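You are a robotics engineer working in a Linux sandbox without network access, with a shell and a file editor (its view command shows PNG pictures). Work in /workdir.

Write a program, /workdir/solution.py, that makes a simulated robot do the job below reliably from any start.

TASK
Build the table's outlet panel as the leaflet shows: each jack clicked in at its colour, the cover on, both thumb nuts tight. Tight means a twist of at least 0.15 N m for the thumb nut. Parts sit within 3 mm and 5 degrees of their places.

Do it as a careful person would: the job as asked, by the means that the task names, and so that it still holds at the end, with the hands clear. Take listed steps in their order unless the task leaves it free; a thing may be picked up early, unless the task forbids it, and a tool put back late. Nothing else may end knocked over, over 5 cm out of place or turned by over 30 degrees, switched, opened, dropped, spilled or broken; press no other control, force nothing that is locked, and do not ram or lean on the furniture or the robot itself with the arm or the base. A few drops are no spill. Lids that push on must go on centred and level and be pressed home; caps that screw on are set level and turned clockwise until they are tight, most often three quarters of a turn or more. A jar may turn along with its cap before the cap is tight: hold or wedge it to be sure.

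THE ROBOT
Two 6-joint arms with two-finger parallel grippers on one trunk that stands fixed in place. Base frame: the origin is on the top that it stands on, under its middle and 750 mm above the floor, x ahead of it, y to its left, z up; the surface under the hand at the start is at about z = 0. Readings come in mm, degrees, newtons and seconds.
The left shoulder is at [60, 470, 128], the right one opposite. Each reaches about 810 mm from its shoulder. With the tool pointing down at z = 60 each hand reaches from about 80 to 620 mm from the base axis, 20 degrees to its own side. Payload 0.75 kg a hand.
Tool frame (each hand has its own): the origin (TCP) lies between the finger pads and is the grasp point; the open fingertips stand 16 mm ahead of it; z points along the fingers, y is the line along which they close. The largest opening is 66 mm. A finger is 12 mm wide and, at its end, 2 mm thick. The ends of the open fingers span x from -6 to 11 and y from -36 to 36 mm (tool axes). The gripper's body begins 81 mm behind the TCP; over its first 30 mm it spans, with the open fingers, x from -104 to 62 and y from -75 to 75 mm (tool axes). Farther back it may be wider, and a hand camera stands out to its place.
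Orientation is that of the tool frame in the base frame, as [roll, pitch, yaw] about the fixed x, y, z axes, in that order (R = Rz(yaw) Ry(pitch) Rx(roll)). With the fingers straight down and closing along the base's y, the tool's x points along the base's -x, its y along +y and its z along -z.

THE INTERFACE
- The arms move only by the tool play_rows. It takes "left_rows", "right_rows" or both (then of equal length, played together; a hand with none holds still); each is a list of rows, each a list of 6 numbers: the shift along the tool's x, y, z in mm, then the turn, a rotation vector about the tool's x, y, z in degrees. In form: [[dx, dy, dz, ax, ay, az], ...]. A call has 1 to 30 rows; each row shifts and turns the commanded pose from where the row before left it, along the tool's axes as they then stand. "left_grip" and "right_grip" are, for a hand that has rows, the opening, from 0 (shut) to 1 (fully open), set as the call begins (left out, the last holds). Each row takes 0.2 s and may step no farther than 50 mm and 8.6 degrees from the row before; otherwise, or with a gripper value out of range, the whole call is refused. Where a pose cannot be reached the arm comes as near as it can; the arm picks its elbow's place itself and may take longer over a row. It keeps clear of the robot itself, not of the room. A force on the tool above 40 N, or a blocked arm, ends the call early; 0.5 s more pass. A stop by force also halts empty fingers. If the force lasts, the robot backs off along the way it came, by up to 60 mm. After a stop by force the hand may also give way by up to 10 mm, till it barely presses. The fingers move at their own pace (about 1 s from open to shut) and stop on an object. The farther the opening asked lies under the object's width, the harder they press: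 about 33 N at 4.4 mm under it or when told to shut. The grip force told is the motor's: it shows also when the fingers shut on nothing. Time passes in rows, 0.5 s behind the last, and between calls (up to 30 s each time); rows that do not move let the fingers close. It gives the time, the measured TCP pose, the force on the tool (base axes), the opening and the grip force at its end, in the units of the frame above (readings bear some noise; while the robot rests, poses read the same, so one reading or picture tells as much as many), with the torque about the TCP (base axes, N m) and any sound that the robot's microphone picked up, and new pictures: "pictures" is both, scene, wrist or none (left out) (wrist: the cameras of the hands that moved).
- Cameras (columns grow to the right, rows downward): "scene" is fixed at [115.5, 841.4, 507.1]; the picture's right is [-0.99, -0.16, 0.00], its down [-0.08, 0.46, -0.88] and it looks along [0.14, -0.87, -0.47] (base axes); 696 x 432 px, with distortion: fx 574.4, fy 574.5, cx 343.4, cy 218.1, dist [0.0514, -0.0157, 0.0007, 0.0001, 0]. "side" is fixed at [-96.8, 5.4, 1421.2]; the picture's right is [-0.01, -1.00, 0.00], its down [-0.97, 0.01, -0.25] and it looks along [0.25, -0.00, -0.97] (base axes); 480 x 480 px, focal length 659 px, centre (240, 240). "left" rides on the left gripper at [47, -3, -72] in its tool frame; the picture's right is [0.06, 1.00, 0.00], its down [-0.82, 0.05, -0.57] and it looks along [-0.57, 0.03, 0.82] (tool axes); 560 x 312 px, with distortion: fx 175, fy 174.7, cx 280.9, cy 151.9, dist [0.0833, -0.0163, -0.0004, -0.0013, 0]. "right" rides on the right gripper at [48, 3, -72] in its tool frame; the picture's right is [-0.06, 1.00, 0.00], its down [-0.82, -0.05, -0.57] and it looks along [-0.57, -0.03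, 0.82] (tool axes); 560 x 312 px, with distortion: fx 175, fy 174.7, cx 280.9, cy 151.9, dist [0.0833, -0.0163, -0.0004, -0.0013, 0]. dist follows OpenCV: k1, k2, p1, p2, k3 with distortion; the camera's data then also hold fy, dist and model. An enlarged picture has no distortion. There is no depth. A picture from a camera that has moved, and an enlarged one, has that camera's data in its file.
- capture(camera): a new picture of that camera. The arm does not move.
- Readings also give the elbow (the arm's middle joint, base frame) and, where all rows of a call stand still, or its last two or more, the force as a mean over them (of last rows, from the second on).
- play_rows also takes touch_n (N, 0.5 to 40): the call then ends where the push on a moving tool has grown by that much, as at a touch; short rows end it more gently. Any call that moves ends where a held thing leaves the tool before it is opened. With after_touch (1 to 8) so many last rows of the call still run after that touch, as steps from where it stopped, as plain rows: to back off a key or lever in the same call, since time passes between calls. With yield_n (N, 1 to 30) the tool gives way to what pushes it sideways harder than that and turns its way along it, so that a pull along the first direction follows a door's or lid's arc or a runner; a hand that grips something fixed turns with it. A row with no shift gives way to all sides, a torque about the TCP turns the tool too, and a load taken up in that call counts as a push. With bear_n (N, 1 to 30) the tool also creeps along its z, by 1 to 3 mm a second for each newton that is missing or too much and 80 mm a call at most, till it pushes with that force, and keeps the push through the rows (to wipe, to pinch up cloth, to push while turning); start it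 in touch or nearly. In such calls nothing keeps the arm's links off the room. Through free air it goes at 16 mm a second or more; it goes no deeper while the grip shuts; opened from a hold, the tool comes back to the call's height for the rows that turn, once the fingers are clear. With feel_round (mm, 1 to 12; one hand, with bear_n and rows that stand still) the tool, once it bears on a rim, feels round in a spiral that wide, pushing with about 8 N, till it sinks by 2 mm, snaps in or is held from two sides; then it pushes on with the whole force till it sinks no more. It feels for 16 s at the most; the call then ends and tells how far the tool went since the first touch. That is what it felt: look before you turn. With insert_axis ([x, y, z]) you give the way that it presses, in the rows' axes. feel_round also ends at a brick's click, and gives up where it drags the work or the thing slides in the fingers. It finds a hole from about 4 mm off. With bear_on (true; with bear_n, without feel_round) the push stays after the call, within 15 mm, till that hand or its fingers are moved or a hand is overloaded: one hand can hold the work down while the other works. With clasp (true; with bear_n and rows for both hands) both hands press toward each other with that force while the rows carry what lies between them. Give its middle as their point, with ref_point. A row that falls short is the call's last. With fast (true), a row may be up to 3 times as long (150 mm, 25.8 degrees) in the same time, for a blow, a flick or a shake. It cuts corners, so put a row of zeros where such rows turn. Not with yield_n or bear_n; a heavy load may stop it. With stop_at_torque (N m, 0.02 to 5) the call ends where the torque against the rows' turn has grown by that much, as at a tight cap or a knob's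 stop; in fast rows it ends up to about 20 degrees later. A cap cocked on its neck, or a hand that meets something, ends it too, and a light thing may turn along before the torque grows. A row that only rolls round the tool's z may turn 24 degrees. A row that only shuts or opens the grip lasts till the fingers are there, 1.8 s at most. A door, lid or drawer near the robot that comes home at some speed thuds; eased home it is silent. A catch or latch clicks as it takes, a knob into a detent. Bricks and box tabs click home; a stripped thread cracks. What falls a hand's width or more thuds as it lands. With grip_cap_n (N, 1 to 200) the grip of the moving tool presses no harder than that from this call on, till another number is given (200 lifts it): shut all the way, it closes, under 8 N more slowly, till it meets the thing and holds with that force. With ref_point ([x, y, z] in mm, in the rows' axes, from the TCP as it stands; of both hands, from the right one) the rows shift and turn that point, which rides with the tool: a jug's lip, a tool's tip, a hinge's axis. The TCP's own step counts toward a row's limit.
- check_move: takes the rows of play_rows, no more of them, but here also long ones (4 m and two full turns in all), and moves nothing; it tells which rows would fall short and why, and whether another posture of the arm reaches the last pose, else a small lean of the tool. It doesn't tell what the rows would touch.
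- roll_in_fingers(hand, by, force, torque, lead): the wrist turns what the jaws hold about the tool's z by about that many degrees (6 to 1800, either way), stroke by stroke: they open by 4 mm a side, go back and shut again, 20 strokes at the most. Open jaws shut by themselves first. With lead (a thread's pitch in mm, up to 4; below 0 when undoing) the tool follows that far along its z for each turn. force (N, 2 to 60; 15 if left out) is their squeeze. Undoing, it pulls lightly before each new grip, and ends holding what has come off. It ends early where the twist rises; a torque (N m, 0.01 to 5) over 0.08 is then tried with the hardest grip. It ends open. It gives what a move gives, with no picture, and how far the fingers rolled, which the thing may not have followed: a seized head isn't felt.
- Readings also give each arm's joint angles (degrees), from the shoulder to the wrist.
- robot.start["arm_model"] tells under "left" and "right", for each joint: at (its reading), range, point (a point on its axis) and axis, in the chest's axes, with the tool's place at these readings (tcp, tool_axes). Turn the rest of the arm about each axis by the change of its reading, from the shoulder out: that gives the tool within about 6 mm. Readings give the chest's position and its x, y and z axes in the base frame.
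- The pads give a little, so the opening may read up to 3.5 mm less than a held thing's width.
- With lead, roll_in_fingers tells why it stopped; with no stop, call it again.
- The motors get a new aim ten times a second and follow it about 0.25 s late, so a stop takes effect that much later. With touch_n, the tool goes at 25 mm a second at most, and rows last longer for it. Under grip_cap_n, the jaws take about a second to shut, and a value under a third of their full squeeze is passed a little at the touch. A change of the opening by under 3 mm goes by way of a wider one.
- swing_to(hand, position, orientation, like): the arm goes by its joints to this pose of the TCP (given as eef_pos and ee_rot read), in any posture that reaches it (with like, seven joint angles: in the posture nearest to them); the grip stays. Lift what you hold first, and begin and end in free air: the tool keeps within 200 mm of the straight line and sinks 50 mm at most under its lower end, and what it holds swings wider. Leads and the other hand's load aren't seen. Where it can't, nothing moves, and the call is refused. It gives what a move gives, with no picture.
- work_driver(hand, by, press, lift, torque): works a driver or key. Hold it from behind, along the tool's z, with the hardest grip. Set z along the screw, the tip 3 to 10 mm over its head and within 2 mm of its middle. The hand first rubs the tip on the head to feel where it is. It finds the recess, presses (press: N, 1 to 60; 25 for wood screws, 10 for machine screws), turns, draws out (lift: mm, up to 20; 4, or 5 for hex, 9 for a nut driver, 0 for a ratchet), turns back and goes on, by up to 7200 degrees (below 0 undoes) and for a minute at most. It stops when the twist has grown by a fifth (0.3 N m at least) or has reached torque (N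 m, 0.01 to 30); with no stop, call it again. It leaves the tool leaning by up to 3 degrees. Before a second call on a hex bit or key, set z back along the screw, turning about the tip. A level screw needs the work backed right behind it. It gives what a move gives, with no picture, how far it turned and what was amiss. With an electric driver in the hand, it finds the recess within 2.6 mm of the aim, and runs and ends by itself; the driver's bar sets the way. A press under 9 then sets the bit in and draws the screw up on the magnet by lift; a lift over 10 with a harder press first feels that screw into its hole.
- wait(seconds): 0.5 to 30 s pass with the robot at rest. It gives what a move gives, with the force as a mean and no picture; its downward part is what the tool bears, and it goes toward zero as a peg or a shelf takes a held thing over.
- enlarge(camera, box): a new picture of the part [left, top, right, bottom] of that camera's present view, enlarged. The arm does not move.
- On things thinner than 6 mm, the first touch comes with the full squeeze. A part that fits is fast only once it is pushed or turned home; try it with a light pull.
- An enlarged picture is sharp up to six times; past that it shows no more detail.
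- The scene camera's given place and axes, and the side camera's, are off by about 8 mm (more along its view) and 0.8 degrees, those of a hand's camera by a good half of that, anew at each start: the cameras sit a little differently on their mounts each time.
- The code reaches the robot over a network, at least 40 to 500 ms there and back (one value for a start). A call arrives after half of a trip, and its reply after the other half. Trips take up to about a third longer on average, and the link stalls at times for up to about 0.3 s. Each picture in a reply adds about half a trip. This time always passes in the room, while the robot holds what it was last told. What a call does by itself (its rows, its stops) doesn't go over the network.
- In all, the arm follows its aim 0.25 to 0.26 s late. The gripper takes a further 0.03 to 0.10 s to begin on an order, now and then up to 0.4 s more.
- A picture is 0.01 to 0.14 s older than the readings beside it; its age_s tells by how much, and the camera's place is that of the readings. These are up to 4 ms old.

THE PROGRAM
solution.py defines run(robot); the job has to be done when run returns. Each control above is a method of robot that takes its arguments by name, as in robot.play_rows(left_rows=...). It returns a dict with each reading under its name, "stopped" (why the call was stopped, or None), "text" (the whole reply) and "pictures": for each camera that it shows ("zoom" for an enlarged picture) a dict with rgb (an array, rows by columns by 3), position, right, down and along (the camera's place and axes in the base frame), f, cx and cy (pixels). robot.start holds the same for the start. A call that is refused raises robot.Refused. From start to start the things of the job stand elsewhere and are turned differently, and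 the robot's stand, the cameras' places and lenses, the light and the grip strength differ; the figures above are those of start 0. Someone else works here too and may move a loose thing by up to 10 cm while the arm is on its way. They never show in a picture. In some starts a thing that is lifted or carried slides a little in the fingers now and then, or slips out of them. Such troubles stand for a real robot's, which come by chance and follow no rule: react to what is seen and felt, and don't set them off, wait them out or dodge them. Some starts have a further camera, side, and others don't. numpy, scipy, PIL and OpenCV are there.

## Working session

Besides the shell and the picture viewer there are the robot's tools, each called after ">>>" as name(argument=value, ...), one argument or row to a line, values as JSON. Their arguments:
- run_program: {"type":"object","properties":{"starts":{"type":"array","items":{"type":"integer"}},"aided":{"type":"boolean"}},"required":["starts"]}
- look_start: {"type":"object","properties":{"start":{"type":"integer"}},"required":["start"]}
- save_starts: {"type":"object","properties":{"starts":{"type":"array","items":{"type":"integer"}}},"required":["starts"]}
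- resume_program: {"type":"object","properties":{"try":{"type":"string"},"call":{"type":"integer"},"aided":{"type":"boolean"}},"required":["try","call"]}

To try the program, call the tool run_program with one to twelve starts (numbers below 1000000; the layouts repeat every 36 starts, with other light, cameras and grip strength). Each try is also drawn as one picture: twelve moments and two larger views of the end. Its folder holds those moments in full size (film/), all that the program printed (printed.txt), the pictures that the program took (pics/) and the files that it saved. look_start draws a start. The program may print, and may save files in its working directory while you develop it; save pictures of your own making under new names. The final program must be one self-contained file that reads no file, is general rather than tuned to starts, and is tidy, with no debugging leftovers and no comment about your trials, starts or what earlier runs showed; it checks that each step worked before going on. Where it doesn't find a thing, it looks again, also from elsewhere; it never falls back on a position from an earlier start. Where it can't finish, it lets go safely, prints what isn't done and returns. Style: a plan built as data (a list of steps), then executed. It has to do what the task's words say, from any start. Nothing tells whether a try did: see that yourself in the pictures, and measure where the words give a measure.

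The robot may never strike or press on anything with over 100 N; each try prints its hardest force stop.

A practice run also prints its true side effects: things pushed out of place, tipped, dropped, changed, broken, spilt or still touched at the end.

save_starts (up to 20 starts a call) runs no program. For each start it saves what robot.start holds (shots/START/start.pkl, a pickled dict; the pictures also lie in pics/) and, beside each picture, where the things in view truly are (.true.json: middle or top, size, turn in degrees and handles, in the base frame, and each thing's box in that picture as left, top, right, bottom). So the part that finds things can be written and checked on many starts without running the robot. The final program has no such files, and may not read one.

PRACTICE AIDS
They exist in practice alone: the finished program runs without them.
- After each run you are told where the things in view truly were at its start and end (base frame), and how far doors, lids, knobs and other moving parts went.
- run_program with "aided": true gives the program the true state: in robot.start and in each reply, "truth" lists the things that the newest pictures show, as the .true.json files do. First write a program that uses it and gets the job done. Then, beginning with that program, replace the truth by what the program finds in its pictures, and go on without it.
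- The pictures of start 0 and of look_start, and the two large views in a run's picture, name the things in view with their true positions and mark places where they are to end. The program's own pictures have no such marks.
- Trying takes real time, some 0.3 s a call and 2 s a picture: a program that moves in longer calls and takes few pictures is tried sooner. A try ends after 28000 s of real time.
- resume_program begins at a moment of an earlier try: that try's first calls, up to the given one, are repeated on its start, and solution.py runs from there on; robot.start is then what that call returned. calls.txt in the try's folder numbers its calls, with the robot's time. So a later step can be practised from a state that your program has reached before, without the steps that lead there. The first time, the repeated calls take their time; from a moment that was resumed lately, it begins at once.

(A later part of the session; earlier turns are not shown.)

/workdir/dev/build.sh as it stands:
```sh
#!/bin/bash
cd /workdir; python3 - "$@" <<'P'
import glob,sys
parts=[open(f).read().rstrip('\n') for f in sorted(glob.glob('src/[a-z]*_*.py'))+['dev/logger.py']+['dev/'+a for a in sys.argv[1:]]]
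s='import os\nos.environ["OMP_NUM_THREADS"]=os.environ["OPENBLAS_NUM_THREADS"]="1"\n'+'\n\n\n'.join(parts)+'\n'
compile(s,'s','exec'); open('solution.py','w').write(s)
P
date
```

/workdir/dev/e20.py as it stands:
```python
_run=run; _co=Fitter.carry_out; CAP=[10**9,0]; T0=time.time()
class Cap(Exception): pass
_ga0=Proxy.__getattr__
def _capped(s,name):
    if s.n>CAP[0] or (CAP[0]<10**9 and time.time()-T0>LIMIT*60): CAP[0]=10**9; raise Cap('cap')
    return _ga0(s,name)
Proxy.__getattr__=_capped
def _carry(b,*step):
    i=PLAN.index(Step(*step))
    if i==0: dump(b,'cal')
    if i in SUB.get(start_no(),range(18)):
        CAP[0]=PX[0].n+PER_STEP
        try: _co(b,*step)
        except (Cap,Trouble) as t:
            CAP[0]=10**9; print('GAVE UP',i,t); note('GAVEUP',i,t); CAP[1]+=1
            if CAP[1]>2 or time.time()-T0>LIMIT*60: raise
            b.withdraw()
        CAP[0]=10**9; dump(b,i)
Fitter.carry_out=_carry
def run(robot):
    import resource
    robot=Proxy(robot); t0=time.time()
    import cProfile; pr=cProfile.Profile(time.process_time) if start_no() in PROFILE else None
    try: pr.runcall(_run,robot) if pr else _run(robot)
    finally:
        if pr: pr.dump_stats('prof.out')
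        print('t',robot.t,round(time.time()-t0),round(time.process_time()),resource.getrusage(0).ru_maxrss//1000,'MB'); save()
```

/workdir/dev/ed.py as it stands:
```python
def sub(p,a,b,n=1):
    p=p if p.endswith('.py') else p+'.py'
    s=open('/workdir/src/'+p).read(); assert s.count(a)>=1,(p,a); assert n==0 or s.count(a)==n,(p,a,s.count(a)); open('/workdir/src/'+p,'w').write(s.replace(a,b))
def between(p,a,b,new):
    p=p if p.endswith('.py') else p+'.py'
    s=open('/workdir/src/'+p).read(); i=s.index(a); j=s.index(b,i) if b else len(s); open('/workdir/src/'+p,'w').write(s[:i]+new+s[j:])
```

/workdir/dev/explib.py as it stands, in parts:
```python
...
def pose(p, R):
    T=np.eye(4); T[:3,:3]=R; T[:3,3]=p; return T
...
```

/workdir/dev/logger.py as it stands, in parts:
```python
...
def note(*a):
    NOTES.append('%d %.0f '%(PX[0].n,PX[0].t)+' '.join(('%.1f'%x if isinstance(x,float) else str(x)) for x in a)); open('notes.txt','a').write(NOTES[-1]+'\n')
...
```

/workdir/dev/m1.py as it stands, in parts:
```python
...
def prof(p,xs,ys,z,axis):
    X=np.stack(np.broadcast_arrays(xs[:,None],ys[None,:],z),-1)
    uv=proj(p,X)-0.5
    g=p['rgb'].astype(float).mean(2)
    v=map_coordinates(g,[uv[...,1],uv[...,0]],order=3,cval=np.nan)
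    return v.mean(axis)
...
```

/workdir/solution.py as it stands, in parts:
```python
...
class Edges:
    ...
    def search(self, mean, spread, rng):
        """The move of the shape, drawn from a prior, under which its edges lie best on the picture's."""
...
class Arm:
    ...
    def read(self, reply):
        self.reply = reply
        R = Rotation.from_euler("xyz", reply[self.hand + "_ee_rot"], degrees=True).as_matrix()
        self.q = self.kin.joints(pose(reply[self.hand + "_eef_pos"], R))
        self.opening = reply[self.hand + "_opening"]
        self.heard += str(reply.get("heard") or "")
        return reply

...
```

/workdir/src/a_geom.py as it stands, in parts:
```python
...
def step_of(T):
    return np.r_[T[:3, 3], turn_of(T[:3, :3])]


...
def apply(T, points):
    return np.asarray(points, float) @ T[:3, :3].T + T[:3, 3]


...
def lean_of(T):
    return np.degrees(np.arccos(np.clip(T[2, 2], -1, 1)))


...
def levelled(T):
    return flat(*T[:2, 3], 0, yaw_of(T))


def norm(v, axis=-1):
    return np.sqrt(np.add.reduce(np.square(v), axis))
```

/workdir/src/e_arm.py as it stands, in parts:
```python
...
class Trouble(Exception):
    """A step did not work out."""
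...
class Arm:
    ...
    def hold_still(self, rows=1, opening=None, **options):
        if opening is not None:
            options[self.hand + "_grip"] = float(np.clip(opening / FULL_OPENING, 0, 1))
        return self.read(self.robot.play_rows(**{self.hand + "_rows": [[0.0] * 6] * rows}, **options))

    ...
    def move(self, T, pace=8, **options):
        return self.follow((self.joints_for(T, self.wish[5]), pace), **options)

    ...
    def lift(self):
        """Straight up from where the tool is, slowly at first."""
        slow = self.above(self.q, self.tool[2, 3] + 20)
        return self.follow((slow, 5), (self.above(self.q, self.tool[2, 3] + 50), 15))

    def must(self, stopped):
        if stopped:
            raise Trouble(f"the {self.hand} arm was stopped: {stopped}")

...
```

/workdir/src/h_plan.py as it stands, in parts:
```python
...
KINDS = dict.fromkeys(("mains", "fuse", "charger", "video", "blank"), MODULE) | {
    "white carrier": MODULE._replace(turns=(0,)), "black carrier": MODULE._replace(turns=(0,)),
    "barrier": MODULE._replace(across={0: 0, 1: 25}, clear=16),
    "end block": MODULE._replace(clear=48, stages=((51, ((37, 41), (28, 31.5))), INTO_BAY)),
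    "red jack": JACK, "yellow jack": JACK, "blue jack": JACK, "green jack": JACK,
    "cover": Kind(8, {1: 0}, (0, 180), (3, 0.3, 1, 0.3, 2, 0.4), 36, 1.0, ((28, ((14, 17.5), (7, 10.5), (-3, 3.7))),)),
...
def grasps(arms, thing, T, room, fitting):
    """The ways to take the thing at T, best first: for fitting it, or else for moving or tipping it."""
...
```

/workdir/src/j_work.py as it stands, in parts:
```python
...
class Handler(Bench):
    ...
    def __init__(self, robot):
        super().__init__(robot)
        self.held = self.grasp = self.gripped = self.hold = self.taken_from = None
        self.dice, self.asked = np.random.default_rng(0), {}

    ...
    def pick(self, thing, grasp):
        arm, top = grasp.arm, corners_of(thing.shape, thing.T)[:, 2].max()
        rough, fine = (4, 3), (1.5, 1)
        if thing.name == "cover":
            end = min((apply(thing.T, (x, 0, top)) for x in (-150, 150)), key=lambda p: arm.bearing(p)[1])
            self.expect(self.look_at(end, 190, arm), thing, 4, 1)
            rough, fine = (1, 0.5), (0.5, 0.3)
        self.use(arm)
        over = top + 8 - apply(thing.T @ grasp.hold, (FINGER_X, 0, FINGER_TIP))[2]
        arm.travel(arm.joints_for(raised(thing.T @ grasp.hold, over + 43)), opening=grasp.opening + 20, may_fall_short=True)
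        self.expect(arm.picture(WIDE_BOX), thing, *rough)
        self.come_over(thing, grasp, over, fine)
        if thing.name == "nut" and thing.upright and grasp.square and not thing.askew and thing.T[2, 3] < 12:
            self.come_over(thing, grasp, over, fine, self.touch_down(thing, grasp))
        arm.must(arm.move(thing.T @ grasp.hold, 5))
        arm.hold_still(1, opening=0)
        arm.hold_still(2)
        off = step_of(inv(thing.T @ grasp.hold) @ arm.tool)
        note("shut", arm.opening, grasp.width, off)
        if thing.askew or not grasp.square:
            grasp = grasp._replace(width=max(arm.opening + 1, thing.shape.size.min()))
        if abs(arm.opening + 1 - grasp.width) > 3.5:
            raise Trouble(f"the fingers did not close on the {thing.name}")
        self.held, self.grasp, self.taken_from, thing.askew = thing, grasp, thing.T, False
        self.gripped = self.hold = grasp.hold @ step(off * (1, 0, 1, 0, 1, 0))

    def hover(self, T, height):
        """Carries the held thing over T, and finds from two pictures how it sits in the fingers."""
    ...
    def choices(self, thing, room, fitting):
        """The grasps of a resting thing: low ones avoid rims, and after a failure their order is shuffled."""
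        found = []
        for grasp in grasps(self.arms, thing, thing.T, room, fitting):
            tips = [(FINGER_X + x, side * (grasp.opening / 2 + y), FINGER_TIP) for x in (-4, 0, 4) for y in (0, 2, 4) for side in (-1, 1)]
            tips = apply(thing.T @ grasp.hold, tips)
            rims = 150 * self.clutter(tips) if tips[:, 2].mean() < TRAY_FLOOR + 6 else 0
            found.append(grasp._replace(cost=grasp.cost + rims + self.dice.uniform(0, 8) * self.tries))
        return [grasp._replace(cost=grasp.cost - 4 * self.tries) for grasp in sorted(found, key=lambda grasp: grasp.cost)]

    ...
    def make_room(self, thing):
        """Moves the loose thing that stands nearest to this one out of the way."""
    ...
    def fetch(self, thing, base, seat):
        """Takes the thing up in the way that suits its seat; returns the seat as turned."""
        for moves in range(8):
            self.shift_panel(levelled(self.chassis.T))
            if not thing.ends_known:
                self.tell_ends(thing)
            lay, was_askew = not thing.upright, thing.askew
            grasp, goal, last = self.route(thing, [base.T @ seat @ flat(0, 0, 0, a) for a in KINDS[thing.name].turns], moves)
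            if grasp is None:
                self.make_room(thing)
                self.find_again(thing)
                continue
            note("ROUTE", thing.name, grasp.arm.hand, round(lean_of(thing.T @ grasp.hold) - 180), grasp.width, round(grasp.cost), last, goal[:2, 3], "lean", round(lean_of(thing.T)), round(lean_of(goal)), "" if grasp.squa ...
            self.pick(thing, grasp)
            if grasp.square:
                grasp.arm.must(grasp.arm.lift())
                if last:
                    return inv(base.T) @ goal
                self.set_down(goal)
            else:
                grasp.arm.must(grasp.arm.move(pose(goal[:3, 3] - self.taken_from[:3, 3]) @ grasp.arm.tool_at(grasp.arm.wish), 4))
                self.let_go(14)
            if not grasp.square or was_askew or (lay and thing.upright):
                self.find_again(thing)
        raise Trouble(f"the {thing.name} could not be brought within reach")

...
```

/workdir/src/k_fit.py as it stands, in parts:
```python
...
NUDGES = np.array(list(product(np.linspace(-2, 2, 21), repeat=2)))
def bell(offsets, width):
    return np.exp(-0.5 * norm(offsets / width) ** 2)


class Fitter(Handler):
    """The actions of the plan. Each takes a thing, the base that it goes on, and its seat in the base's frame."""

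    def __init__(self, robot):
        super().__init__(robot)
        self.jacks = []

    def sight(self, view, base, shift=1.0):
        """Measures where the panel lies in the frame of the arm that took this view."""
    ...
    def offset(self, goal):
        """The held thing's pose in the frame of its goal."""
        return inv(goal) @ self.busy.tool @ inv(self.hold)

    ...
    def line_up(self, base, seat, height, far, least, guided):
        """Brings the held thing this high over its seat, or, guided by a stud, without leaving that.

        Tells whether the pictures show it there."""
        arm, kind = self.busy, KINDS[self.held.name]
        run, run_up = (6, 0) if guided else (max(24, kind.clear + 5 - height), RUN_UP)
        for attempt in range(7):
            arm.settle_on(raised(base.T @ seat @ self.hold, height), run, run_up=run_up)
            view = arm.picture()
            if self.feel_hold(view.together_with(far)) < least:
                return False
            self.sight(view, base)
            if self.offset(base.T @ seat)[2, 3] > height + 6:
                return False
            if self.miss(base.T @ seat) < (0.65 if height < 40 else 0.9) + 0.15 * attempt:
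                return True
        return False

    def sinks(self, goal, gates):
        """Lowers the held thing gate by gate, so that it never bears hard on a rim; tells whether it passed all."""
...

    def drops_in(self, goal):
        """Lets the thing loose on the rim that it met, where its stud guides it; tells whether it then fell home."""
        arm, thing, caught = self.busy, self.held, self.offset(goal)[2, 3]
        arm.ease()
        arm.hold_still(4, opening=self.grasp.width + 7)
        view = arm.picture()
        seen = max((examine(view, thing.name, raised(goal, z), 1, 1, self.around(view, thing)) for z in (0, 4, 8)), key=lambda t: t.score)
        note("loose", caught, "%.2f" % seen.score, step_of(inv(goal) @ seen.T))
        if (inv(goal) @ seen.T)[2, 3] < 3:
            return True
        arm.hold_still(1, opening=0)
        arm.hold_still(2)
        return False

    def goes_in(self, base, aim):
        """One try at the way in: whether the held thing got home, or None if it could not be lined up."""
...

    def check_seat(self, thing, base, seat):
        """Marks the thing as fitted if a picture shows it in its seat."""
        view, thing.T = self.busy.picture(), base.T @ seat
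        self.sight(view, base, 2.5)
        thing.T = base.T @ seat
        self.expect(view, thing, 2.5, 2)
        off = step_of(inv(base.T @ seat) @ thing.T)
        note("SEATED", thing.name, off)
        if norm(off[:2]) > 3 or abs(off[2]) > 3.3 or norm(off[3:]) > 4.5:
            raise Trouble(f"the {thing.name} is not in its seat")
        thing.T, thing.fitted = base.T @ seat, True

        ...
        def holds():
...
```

View /workdir/runs/029_start7/film.png

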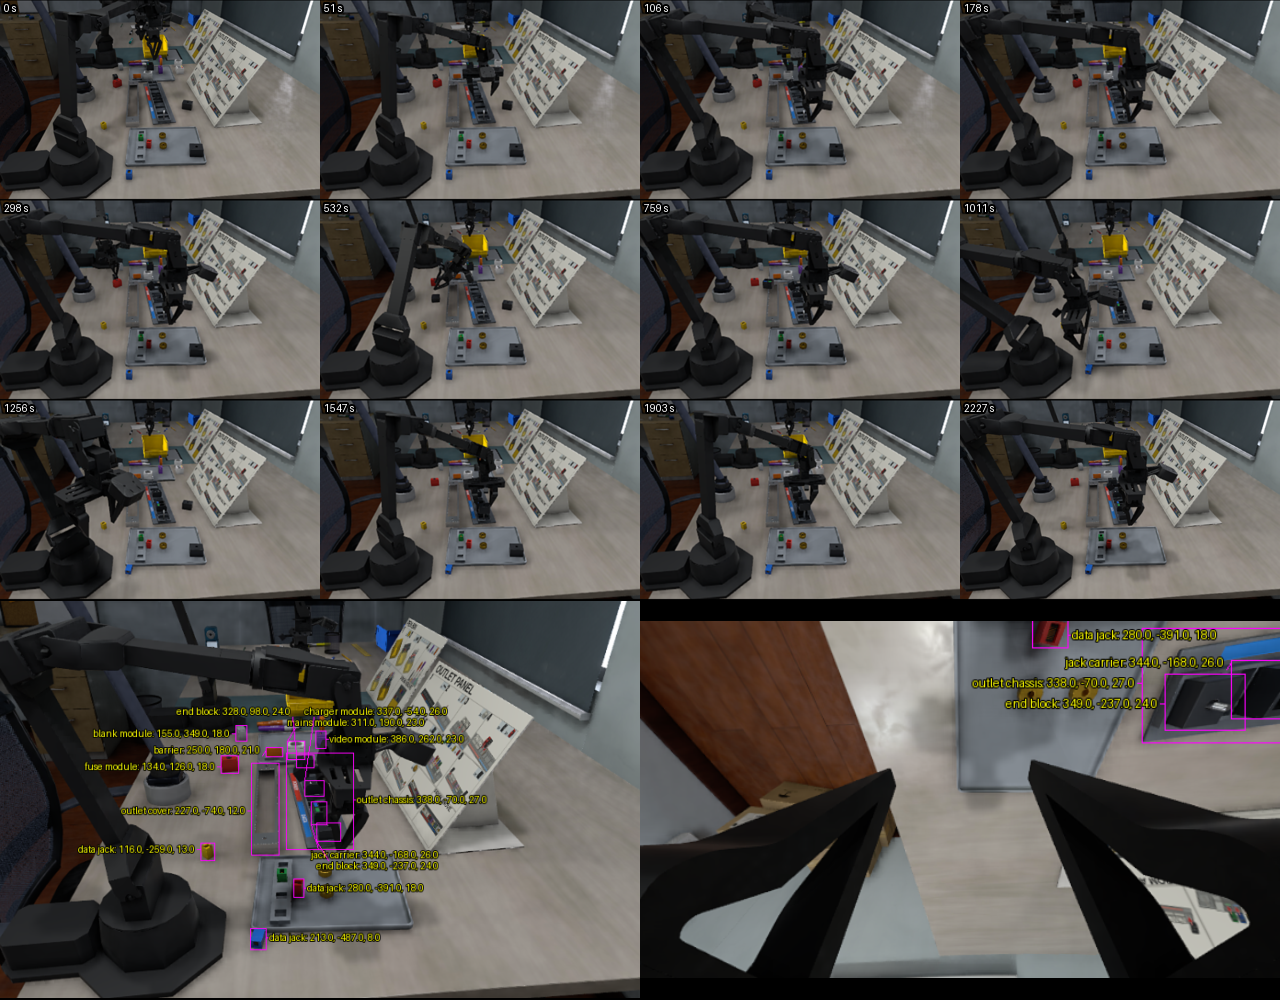

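```bash
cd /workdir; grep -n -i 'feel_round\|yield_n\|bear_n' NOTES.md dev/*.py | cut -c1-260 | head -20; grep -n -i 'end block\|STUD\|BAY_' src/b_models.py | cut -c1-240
```

```text
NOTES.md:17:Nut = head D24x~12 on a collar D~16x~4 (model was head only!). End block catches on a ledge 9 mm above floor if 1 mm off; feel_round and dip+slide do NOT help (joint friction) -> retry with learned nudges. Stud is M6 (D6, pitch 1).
dev/t48.py:4:    if 'feel_round' in e[3]: print(n,[l for l in e[4]['text'].split('\n') if not l.startswith(('left','right_j','right_el','chest','time','right_e','right_ft','right_gr','right_op'))])
93:MODULE_TOP, SHOULDER, BAY_FLOOR, BAY_TOP, STUD_TOP = 36.5, 32.0, 8.0, 19.7, 54.0
95:STUD_X, PORT_X, PORT_Y, PORT_FLOOR, COVER_FOOT, COVER_TOP = 168.45, 11.0, 2.95, 19.0, 19.5, 42.8
119:    ribs = [box(1.4, 43.3, BAY_FLOOR, BAY_TOP, SLATE, x)
121:    solids = [box(374.5, 91.6, 0, BAY_FLOOR + 0.4, shade(SLATE, 0.85))] + ribs
123:        solids += [box(374.6, 3.85, BAY_FLOOR, BAY_TOP, SLATE, 0, s * 23.575),
124:                   box(5.4, 43.3, BAY_FLOOR, BAY_TOP, SLATE, s * 150.1),
125:                   box(3.3, 43.3, BAY_FLOOR, BAY_TOP, SLATE, s * 185.65),
126:                   box(6, 6, BAY_FLOOR, STUD_TOP - 0.8, STEEL, s * STUD_X, disc=True),
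127:                   patch(4.2, 4.2, STUD_TOP + 0.2, ALUMINIUM, s * STUD_X, disc=True),
128:                   patch(146.1, 12, BAY_FLOOR + 0.45, colour, s * 77.15, -35.93)]
139:                   patch(8.1, 8.1, top, shade(ALUMINIUM, 0.3), s * STUD_X, disc=True)]
160:STUD = Shape([box(6, 6, COVER_TOP - 2, STUD_TOP - 0.8, STEEL, disc=True), patch(4.2, 4.2, STUD_TOP + 0.2, ALUMINIUM, disc=True)], 0.7)
169:    "end block": Shape(block(29.8, 41.8, 32, BLACK) + [patch(9.2, 9.2, z, DARK, disc=True) for z in (-0.02, 32)]),
```

```bash
cd /workdir; cat src/i_look.py
```

```text
# ---------------------------------------------------------------- keeping track of the table

# The spots that the cameras look at, as rings round a shoulder: (radius, bearings outward from straight ahead).
SURVEYS = (((170, (80, 30, -20, -80)), (300, (-83, -48, -13, 22)), (430, (17, -8, -33, -58, -80)), (560, (-66, -43, -20, 3))),
           ((140, (110, 55, -50, -105)), (240, (-100, -65, -30, 5, 45)), (365, (28, 0, -24, -46, -69, -92)),
            (495, (-88, -70, -50, -31, -10, 12))))


class Bench:
    """The arms, and what is known of the things on the table."""

    def __init__(self, robot):
        self.robot, self.leaflet = robot, Leaflet()
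        self.arms = [Arm(robot, hand, self.leaflet) for hand in ("left", "right")]
        self.calibration = Calibration(self.arms)
        self.things, self.chassis, self.busy, self.maps, self.tries = [], None, None, [], 0

    def use(self, arm):
        """Sends the other arm out of the way."""
        if self.busy is not arm:
            self.arms[arm is self.arms[0]].park()
        self.busy = arm

    def calibrate(self):
        for arm in self.arms[::-1]:
            self.use(arm)
            arm.sync()
            self.calibration.first_look(arm)
            self.calibration.tour(arm)
        self.chassis = Thing("chassis", self.calibration.chassis)
        self.leaflet.narrow_down(self.chassis.T, [])

    def room(self, without=None):
        return Room([t for t in self.things if t is not without], self.chassis.T, self.arms)

    def around(self, view, *without):
        """The things that may hide others in this view."""
        near = [t for t in self.things + [self.chassis] if t not in without]
        return [(t.shape, t.T) for t in near if t.shape.size[0] > 100 or
                np.all(abs(view.pixels(t.middle) - view.centre) < view.centre + 100)]

    def nearest_arm(self, point):
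        return min(self.arms, key=lambda arm: arm.bearing(point)[1] - 60 * (arm is self.busy))

    def look_at(self, point, distance, arm=None, heading=None, slant=0, box=WIDE_BOX):
        arm = arm or self.nearest_arm(point)
        self.use(arm)
        q = arm.facing(np.asarray(point, float), distance, heading, slant)
        if q is None:
            return None
        arm.travel(q, opening=FULL_OPENING, may_fall_short=True)
        view = arm.picture(box)
        self.maps += [Roughness(view)] * (distance >= 300 and box is WIDE_BOX)
        return view

    def survey(self, rings):
        views = []
        for arm in sorted(self.arms, key=lambda a: a is not self.busy):
            outward = np.sign(arm.kin.shoulder[1])
            spots = [arm.kin.shoulder[:2] + r * about_z(outward * a)[:2, 0] for r, bearings in rings for a in bearings]
            views += [self.look_at((x, y, 20), 340, arm) for x, y in spots if y < 475]
        return [view for view in views if view]

    def in_reach(self, point):
        return 95 < min(arm.bearing(point)[1] for arm in self.arms) < 680 and point[0] > -60 and point[1] < 520

    def may_be(self, thing, lost=None):
        """Tells whether a loose thing could be there; one that is askew may lie on the panel or the cover."""
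        known = [t for t in self.things + [self.chassis] if t is not lost and t.near(thing)]
        bearing = [t for t in known if thing.askew and (t.fitted or t.shape.size[0] > 100)]
        if not self.in_reach(thing.middle) or any(thing.overlaps(t) for t in known if t not in bearing):
            return False
        return thing.rests_on(bearing) if thing.askew else -8 < corners_of(thing.shape, thing.T)[:, 2].min() < 15

    def look_closer(self, thing, may_lie, allowed):
        """The thing as a closer view shows it."""
        view = self.look_at(thing.middle, 200, slant=20) if thing.name != "cover" else None
        if view is None:
            return thing
        anew = find_parts([view], {thing.name: (1, may_lie)}, lambda t: thing.overlaps(t) and allowed(t))
        return max([examine(view, thing.name, thing.T, 3, 4)] + anew[:1], key=lambda t: t.score + 0.05 * t.upright)

    def identify(self, views, wanted, lost=None):
        """The wanted things that the views show on the table, with a closer look at the doubtful."""
        allowed, seen = lambda t: self.may_be(t, lost), []
        for thing in find_parts(views, wanted, allowed):
            (count, may_lie), alike = wanted[thing.name], [t for t in seen if t.name == thing.name]
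            enough = sum(t.score > max(0.62, min(thing.score + 0.15, 0.74)) for t in alike) >= count
            if not enough and len(alike) < count + 2:
                seen.append(thing if thing.score > 0.74 and thing.upright else self.look_closer(thing, may_lie, allowed))
                note("cand", thing.name, thing.middle, "%.2f %.2f" % (thing.score, seen[-1].score), round(lean_of(seen[-1].T)))
        chosen = []
        for thing in sorted(seen, key=lambda t: -t.score):
            if (thing.score > max(0.62 - 0.03 * self.tries, 0.5) and not any(thing.overlaps(t) for t in chosen)
                    and sum(t.name == thing.name for t in chosen) < wanted[thing.name][0]):
                chosen.append(thing)
        return chosen

    def identify_fallen(self, views, lost):
        """The lost thing, turned any way, at the likeliest places in the views, each looked at from three sides."""
        def around(view):
            return self.around(view, lost)

        def evidence(views):
            return [Evidence(view, lost.shape, around(view)) for view in views]

        if lost.name == "cover":
            return [cover for cover in fallen_covers(views, levelled(lost.T), around) if self.may_be(cover, lost)]
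        prism, far, seen = Prism(lost.name), evidence(views), []
        places = likely_places(far, lost.name, lambda point: self.in_reach(point) and self.leaflet.clear_of(point))
        for rough, body in sorted((tumble(far, prism, place) for place in places), key=lambda result: -result[0]):
            near = body[:3, 3]
            if rough < 0.4 or len(seen) == 3 or any(t.score > 0.75 or norm(t.middle - near) < prism.size.mean() for t in seen):
                continue
            arm = self.nearest_arm(near)
            aside = 65 * about_z(arm.bearing(near)[0])[:, 1]
            close = [self.look_at(near + side * aside, 200, arm, slant=20 * (side == 0)) for side in (0, -1, 1)]
            close = [view for view in close if view] or views
            score, body = tumble(evidence(close), prism, near)
            seen.append(as_it_lies(close, lost.name, body, around))
            note("fallen", lost.name, seen[-1].middle, "%.2f %.2f %.2f" % (rough, score, seen[-1].score), round(lean_of(seen[-1].T)), self.may_be(seen[-1], lost))
            seen[-1].score = np.sqrt(np.clip(score, 0, 1) * seen[-1].score) * (1 if self.may_be(seen[-1], lost) else 0.8)
        return seen

    def find_all(self, names):
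        """Surveys the table until as many things of each name are known as are listed."""
        for rings in SURVEYS:
            counts = {name: names.count(name) - sum(t.name == name for t in self.things) for name in SHAPES}
            wanted = {name: (count, "jack" in name or (self.tries > 1 and name != "cover")) for name, count in counts.items() if count > 0}
            for thing in self.identify(self.survey(rings), wanted) if wanted else ():
                thing.ends_known = thing.upright and self.tries == 0
                self.things.append(thing)
        self.leaflet.narrow_down(self.chassis.T, self.things)

    def find_again(self, thing):
        """Looks for a thing: on the table round where it was, there in any posture, then all over the table."""
        def look_round(*shifts):
            views = [self.look_at((*(thing.middle[:2] + shift), 20), 300, slant=10) for shift in shifts]
            return [view for view in views if view]

        def rounds():
            near = look_round((0, 0), (-50, 30))
            yield self.identify(near, wanted, thing) if near else []
            wider = look_round((80, 0), (-40, 100), (-40, -100))
            yield self.identify(near + wider, wanted, thing) if wider else []
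            yield self.identify_fallen(near + wider, thing) if near + wider else []
            yield self.identify(self.survey(SURVEYS[self.tries % 2]), wanted, thing)

        wanted, best = {thing.name: (1, thing.name != "cover")}, Thing(thing.name, thing.T)
        for seen, enough in zip(rounds(), (0.76, 0.74, 0.66, 0)):
            best = max([best] + seen, key=lambda t: t.score)
            if best.score > enough:
                break
        if best.score < 0.5:
            raise Trouble(f"the {thing.name} was not found")
        at_rest = squared(thing.shape, best.T)
        off = step_of(inv(at_rest) @ best.T)
        thing.askew = best.askew and (thing.name == "cover" or norm(off[3:]) > 8 or norm(off[:3]) > 5)
        thing.T, thing.fitted, thing.ends_known = at_rest if best.askew and not thing.askew else best.T, False, thing.askew

    def close_view(self, thing, out):
        """A view of the thing from close by, from the side that out points to, or None."""
        for arm in sorted(self.arms, key=lambda a: a.bearing(thing.middle)[1]):
            heading = np.degrees(np.arctan2(-out[1], -out[0]))
            T = pose((*(thing.middle + out)[:2], max(thing.middle[2] + 55, 80)), down(heading))
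            if arm.reaches(arm.joints_for(T)):
                self.use(arm)
                if arm.may_go(T):
                    arm.travel(arm.joints_for(T), opening=FULL_OPENING)
                    view = arm.picture()
                    self.expect(view, thing, 4, 4)
                    return view
        return None

    def tell_ends(self, thing):
        """Turns the thing's pose round if a close view shows its foot where its top was taken to be."""
        shape, lying = thing.shape, 45 < lean_of(thing.T) < 135
        for side in (0, 1) if lying or thing.name == "end block" else ():
            view = self.close_view(thing, (45 * thing.T[:3, 2] if lying else 12 * thing.T[:3, 0]) * (1 - 2 * side))
            if view is None:
                continue
            ends = [examine(view, thing.name, T, 1, 1, self.around(view, thing)) for T in (thing.T, end_for_end(shape, thing.T))]
            shown = side if lying else int(thing.overturned)
            if not lying:
                is_top = fit(view, COUNTERSINK, ends[shown].T, spread_of((0.4, 0.4, 0.05), 0.01), [(shape, ends[shown].T)], 0)[1] < 0.8
            elif bears_marks(shape) and thing.name not in ("nut", "end block"):
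                is_top = min(unevenness(view, shape, raised(ends[shown].T, z)) for z in (-1, 0, 1)) > 0.11
            else:
                is_top = ends[shown].score > ends[1 - shown].score
            note("ENDS", thing.name, side, is_top, ends[0].score * 100, ends[1].score * 100)
            thing.T = ends[shown if is_top else 1 - shown].T
            break
        thing.ends_known = True

    def panel(self):
        """The chassis and all that is fitted to it, as one shape."""
        parts = [self.chassis] + [thing for thing in self.things if thing.fitted]
        return Shape([(apply(inv(self.chassis.T) @ thing.T, corners), colour, disc) for thing in parts
                      for corners, colour, disc in zip(thing.shape.corners, thing.shape.colour, thing.shape.disc)], 1.5)

    def find_panel(self):
        """Looks for the chassis again, as it may have been moved."""
        for shift in ((0, 0), (-60, -60), (-60, 60), (60, 0)):
            view = self.look_at((*(self.chassis.T[:2, 3] + shift), 0), 300, heading=0, box=FAR_BOX)
            if view is not None:
                fits = [fit(view, self.panel(), levelled(rough), spread_of((3, 3, 1), (0.3, 0.3, 1)), searches=3)
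                        for rough in (self.chassis.T, chassis_by_strips(view)) if rough is not None]
                T, found, _ = max(fits, key=lambda result: result[1])
                note("panel", ["%.2f" % f[1] for f in fits], step_of(inv(self.chassis.T) @ T))
                if found > 0.55:
                    return self.shift_panel(levelled(T))
        raise Trouble("the chassis was not found")

    def relocate(self, view, thing, shift, angle, least=0.45):
        """Corrects a resting thing's pose from a view; tells whether the view showed it there."""
        seen = examine(view, thing.name, thing.T, shift, angle, self.around(view, thing), 3 if shift > 2 else 2, 0.25,
                       lean=angle + 0.6 if thing.askew else 0.5)
        note("reloc", thing.name, "%.2f" % seen.score, step_of(inv(thing.T) @ seen.T))
        if seen.score > least:
            thing.T = seen.T
        return seen.score > least

    def expect(self, view, thing, shift, angle):
        if view is None or not self.relocate(view, thing, shift, angle):
            raise Trouble(f"the {thing.name} is not where it was expected")

    def shift_panel(self, T):
        """Takes a new pose of the chassis for all that is fitted to it."""
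        change = T @ inv(self.chassis.T)
        for thing in self.things:
            thing.T = change @ thing.T if thing.fitted else thing.T
        self.chassis.T = T

    def clutter(self, points):
        """How strong the edges are that the survey showed at these points on the table."""
        seen = [roughness.at(points) for roughness in self.maps]
        return min((np.percentile(values, 90) for values in seen if np.isfinite(values).all()), default=0.05)
```

```bash
cd /workdir; cp -r src /tmp/src_bak10; cat dev/ed.py; cd dev; python3 - <<'P'
from ed import *
between('k_fit','    def drops_in(self, goal):','    def check_seat(','''    def goes_in(self, base, seat, odds):
        """One try at the way in: whether the held thing got home, or None if it could not be lined up."""
        kind = KINDS[self.held.name]
        far, near, clearest = self.hover(base.T @ seat @ odds.nudge, kind.clear + 8)
        if clearest < 0.5:
            return None
        self.sight(near, base, 2.5)
        for stage, (height, gates) in enumerate(kind.stages):
            for _ in range(6 if stage else 1):
                if not self.line_up(base, seat @ odds.nudge, height, far, max(clearest - 0.25, 0.5) * (stage == 0), stage > 0):
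                    return None
                sank = self.sinks(base.T @ seat @ odds.nudge, gates)
                note("down", self.held.name, odds.nudge[:2, 3], step_of(self.offset(base.T @ seat)), self.busy.reply[self.busy.hand + "_force"], sank)
                if sank:
                    break
                odds.missed_at(self.offset(base.T @ seat))
            else:
                return False
        return True

    def lower_into(self, base, seat, holds=lambda: True):
        """Brings the held thing down into its seat, until it is home and holds there."""
        arm, name, blind = self.busy, self.held.name, 0
        odds = Odds(KINDS[name].play, self.hold, self.dice.normal(0, 0.15 * min(self.tries, 3), 2))
        for _ in range((8 if lean_of(self.hold) > 163 else 4) // len(KINDS[name].stages)):
            home = self.goes_in(base, seat, odds)
            note("try", name, home)
            if home:
                reached = self.offset(base.T @ seat)
                if holds():
                    return
                odds.missed_at(reached)
            arm.must(arm.lift())
            blind += home is None
            if blind == 3:
                break
        raise Trouble(f"the {name} does not go in")

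''')
sub('k_fit','''class Fitter(Handler):''','''class Odds:
    """Where a way in most likely is, given the tries that missed it; nudge is the best next aim, off the seat."""

    def __init__(self, play, hold, likeliest):
        self.play, self.odds = play, bell(NUDGES @ levelled(hold)[:2, :2] - likeliest, (0.8, 0.5))
        self.nudge = self.best_nudge()

    def best_nudge(self):
        return pose((*(self.play * NUDGES[(bell(NUDGES[:, None] - NUDGES, 0.5) @ self.odds).argmax()]), 0))

    def missed_at(self, reached):
        for T, weight in ((reached, 0.8), (self.nudge, 0.5)):
            self.odds *= 1 - weight * bell(NUDGES - T[:2, 3] / self.play, 0.5)
        self.nudge = self.best_nudge()


class Fitter(Handler):''')
sub('k_fit','run, run_up = (6, 0) if guided','run, run_up = (1, 0) if guided')
sub('j_work','self.dice, self.asked = np.random.default_rng(0), {}','self.dice, self.asked, self.blocked = np.random.default_rng(0), {}, []')
sub('j_work','''        arm.must(arm.move(thing.T @ grasp.hold, 5))
        arm.hold_still(1, opening=0)''','''        stopped = arm.move(thing.T @ grasp.hold, 5)
        self.blocked += [arm.tool] * bool(stopped)
        arm.must(stopped)
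        arm.hold_still(1, opening=0)''')
sub('j_work','''        """The grasps of a resting thing: low ones avoid rims, and after a failure their order is shuffled."""
        found = []
        for grasp in grasps(self.arms, thing, thing.T, room, fitting):
''','''        """The unblocked grasps of a resting thing: low ones avoid rims, and after a failure their order is shuffled."""
        found = []
        for grasp in grasps(self.arms, thing, thing.T, room, fitting):
            T = thing.T @ grasp.hold
            if any(norm(T[:2, 3] - B[:2, 3]) < 15 and abs(T[:3, 1] @ B[:3, 1]) > 0.9 for B in self.blocked):
                continue
''')
sub('j_work','tips = apply(thing.T @ grasp.hold, tips)','tips = apply(T, tips)')
sub('j_work','''            if grasp is None:
                self.make_room(thing)''','''            if grasp is None:
                self.blocked = []
                self.make_room(thing)''')
P
grep -n 'def check_seat' -B3 -A3 ../src/k_fit.py; cat sum.py; cat sub.py
```

```text
def sub(p,a,b,n=1):
    p=p if p.endswith('.py') else p+'.py'
    s=open('/workdir/src/'+p).read(); assert s.count(a)>=1,(p,a); assert n==0 or s.count(a)==n,(p,a,s.count(a)); open('/workdir/src/'+p,'w').write(s.replace(a,b))
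def between(p,a,b,new):
    p=p if p.endswith('.py') else p+'.py'
    s=open('/workdir/src/'+p).read(); i=s.index(a); j=s.index(b,i) if b else len(s); open('/workdir/src/'+p,'w').write(s[:i]+new+s[j:])
125-                break
126-        raise Trouble(f"the {name} does not go in")
127-
128:    def check_seat(self, thing, base, seat):
129-        """Marks the thing as fitted if a picture shows it in its seat."""
130-        view, thing.T = self.busy.picture(), base.T @ seat
131-        self.sight(view, base, 2.5)
import sys,re,glob
for d in sorted(glob.glob('/workdir/runs/%s_start*'%sys.argv[1]),key=lambda d:int(d.split('start')[1])):
    out=[]; ev=[]
    for l in open(d+'/notes.txt'):
        w=l.split()
        if len(w)<3: continue
        if w[2]=='ROUTE':
            m=re.match(r'(.*) (left|right) (-?\d+) (\S+) (-?\d+) (True|False)',' '.join(w[3:])); out.append('%s:%s%s%s'%(m[1].replace(' ','')[:3]+('J' if 'jack' in m[1] else ''),m[2][0],m[3].strip('-'),'' if m[6]=='True' else '~'))
        elif w[2]=='down': out[-1]+={'True':'+','False':'x','None':'?'}[w[-1]]
        elif w[2]=='PRESS': out[-1]+='P'
        elif w[2]=='twist': out[-1]+='!' if 'torque' in l else '.'
        elif w[2]=='TROUBLE': out.append('<%s %s>'%(w[0],' '.join(w[3:])[:70]))
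        elif w[2]=='FAIL': out.append('FAIL')
        elif w[2]=='reply' and 'torque grew' not in l and "'snap')]" not in l: out.append('{%s %s}'%(w[0],' '.join(w[4:])[:80]))
    print(d.split('start')[1]+':',' '.join(o for o in out if not re.fullmatch(r'\w+:[lr](0|5|10)[+~]',o)))
SUB={6:[0,3,7,10,13,14],7:[4,8,11,13,14],8:[0,5,7,9,13,14],9:[6,8,12,13,14],11:[2,7,9,13,14]}
DROP={6:[0,3,10],7:[4,8,11,14],8:[0,5,9],9:[6,8,13],11:[2,7,14]}
PER_STEP=300; LIMIT=40; PROFILE=[7]
```

```bash
cd /workdir; cat > dev/final.sh <<'E'
#!/bin/bash
cd /workdir; python3 - <<'P'
import glob,re,ast
parts=[open(f).read().rstrip('\n') for f in sorted(glob.glob('src/[a-z]*_*.py'))]
s='\n'.join(l for l in '\n\n\n'.join(parts).split('\n') if not re.match(r'\s*note\(',l))+'\n'
compile(s,'s','exec'); assert not re.search(r'\bnote\(|traceback|pickle|open\(|truth',s)
open('solution.py','w').write(s); print(len(s.split('\n')),'lines; longest',max(map(len,s.split('\n'))))
P
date
E
chmod +x dev/final.sh; dev/final.sh; python3 -m pyflakes solution.py 2>&1 | head; cat > dev/sub.py <<'E'
SUB={}
DROP={}
PER_STEP=700; LIMIT=80; PROFILE=[]
E
sed -i "s/elif w\[2\]=='PRESS'/elif w[2]=='try' and w[-1]=='None': out[-1]+='?'\n        elif w[2]=='PRESS'/" dev/sum.py
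dev/build.sh e20.py sub.py; python3 - <<'P'
import pstats
p=pstats.Stats('/workdir/runs/029_start7/prof.out'); p.sort_stats('cumtime').print_stats(28)
P
```

```text
2272 lines; longest 147
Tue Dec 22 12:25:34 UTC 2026
python3.13: No module named pyflakes
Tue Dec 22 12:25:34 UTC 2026
Tue Dec 22 10:07:14 2026    /workdir/runs/029_start7/prof.out

         41614116 function calls (41506679 primitive calls) in 683.300 seconds

   Ordered by: cumulative time
   List reduced from 889 to 28 due to restriction <28>

   ncalls  tottime  percall  cumtime  percall filename:lineno(function)
        1    0.000    0.000  683.349  683.349 solution.py:2276(run)
       18    0.000    0.000  550.967   30.609 solution.py:2372(_c2)
       18    0.001    0.000  550.966   30.609 solution.py:2342(_carry)
        5    0.002    0.000  550.828  110.166 solution.py:2227(carry_out)
       14    0.004    0.000  249.891   17.849 solution.py:1877(fetch)
        9    0.001    0.000  221.629   24.625 solution.py:2213(recover)
       18    0.048    0.003  210.698   11.705 solution.py:1833(route)
        7    0.002    0.000  203.063   29.009 solution.py:1554(find_again)
       22    0.024    0.001  203.041    9.229 solution.py:1560(rounds)
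      733    0.051    0.000  188.616    0.257 solution.py:2308(fit)
      733    1.462    0.002  188.522    0.257 solution.py:441(fit)
        8    0.000    0.000  172.539   21.567 solution.py:2060(insert)
       12    0.014    0.001  163.769   13.647 solution.py:1502(identify)
      353    0.033    0.000  163.186    0.462 solution.py:1818(onward)
       19    0.587    0.031  161.893    8.521 solution.py:1115(find_parts)
     5488   12.575    0.002  160.891    0.029 solution.py:358(__init__)
        6    0.000    0.000  156.652   26.109 solution.py:2108(click_in)
     1891    2.907    0.002  148.690    0.079 solution.py:1408(best_route)
39699/39113    0.217    0.000  142.044    0.004 {built-in method builtins.sorted}
    20171    7.746    0.000  120.256    0.006 solution.py:296(cast)
       90    1.489    0.017  113.104    1.257 solution.py:1061(guesses)
        4    0.004    0.001  112.848   28.212 solution.py:1518(identify_fallen)
      509    0.050    0.000  109.342    0.215 solution.py:1078(examine)
       90   26.092    0.290  107.273    1.192 solution.py:1031(outlines)
   100510    7.196    0.000  104.311    0.001 solution.py:1333(cost)
    76048   72.180    0.001  101.515    0.001 solution.py:150(cast)
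   206944   50.814    0.000   92.089    0.000 solution.py:1323(gap)
   147349    2.756    0.000   88.596    0.001 solution.py:1347(posture)
```

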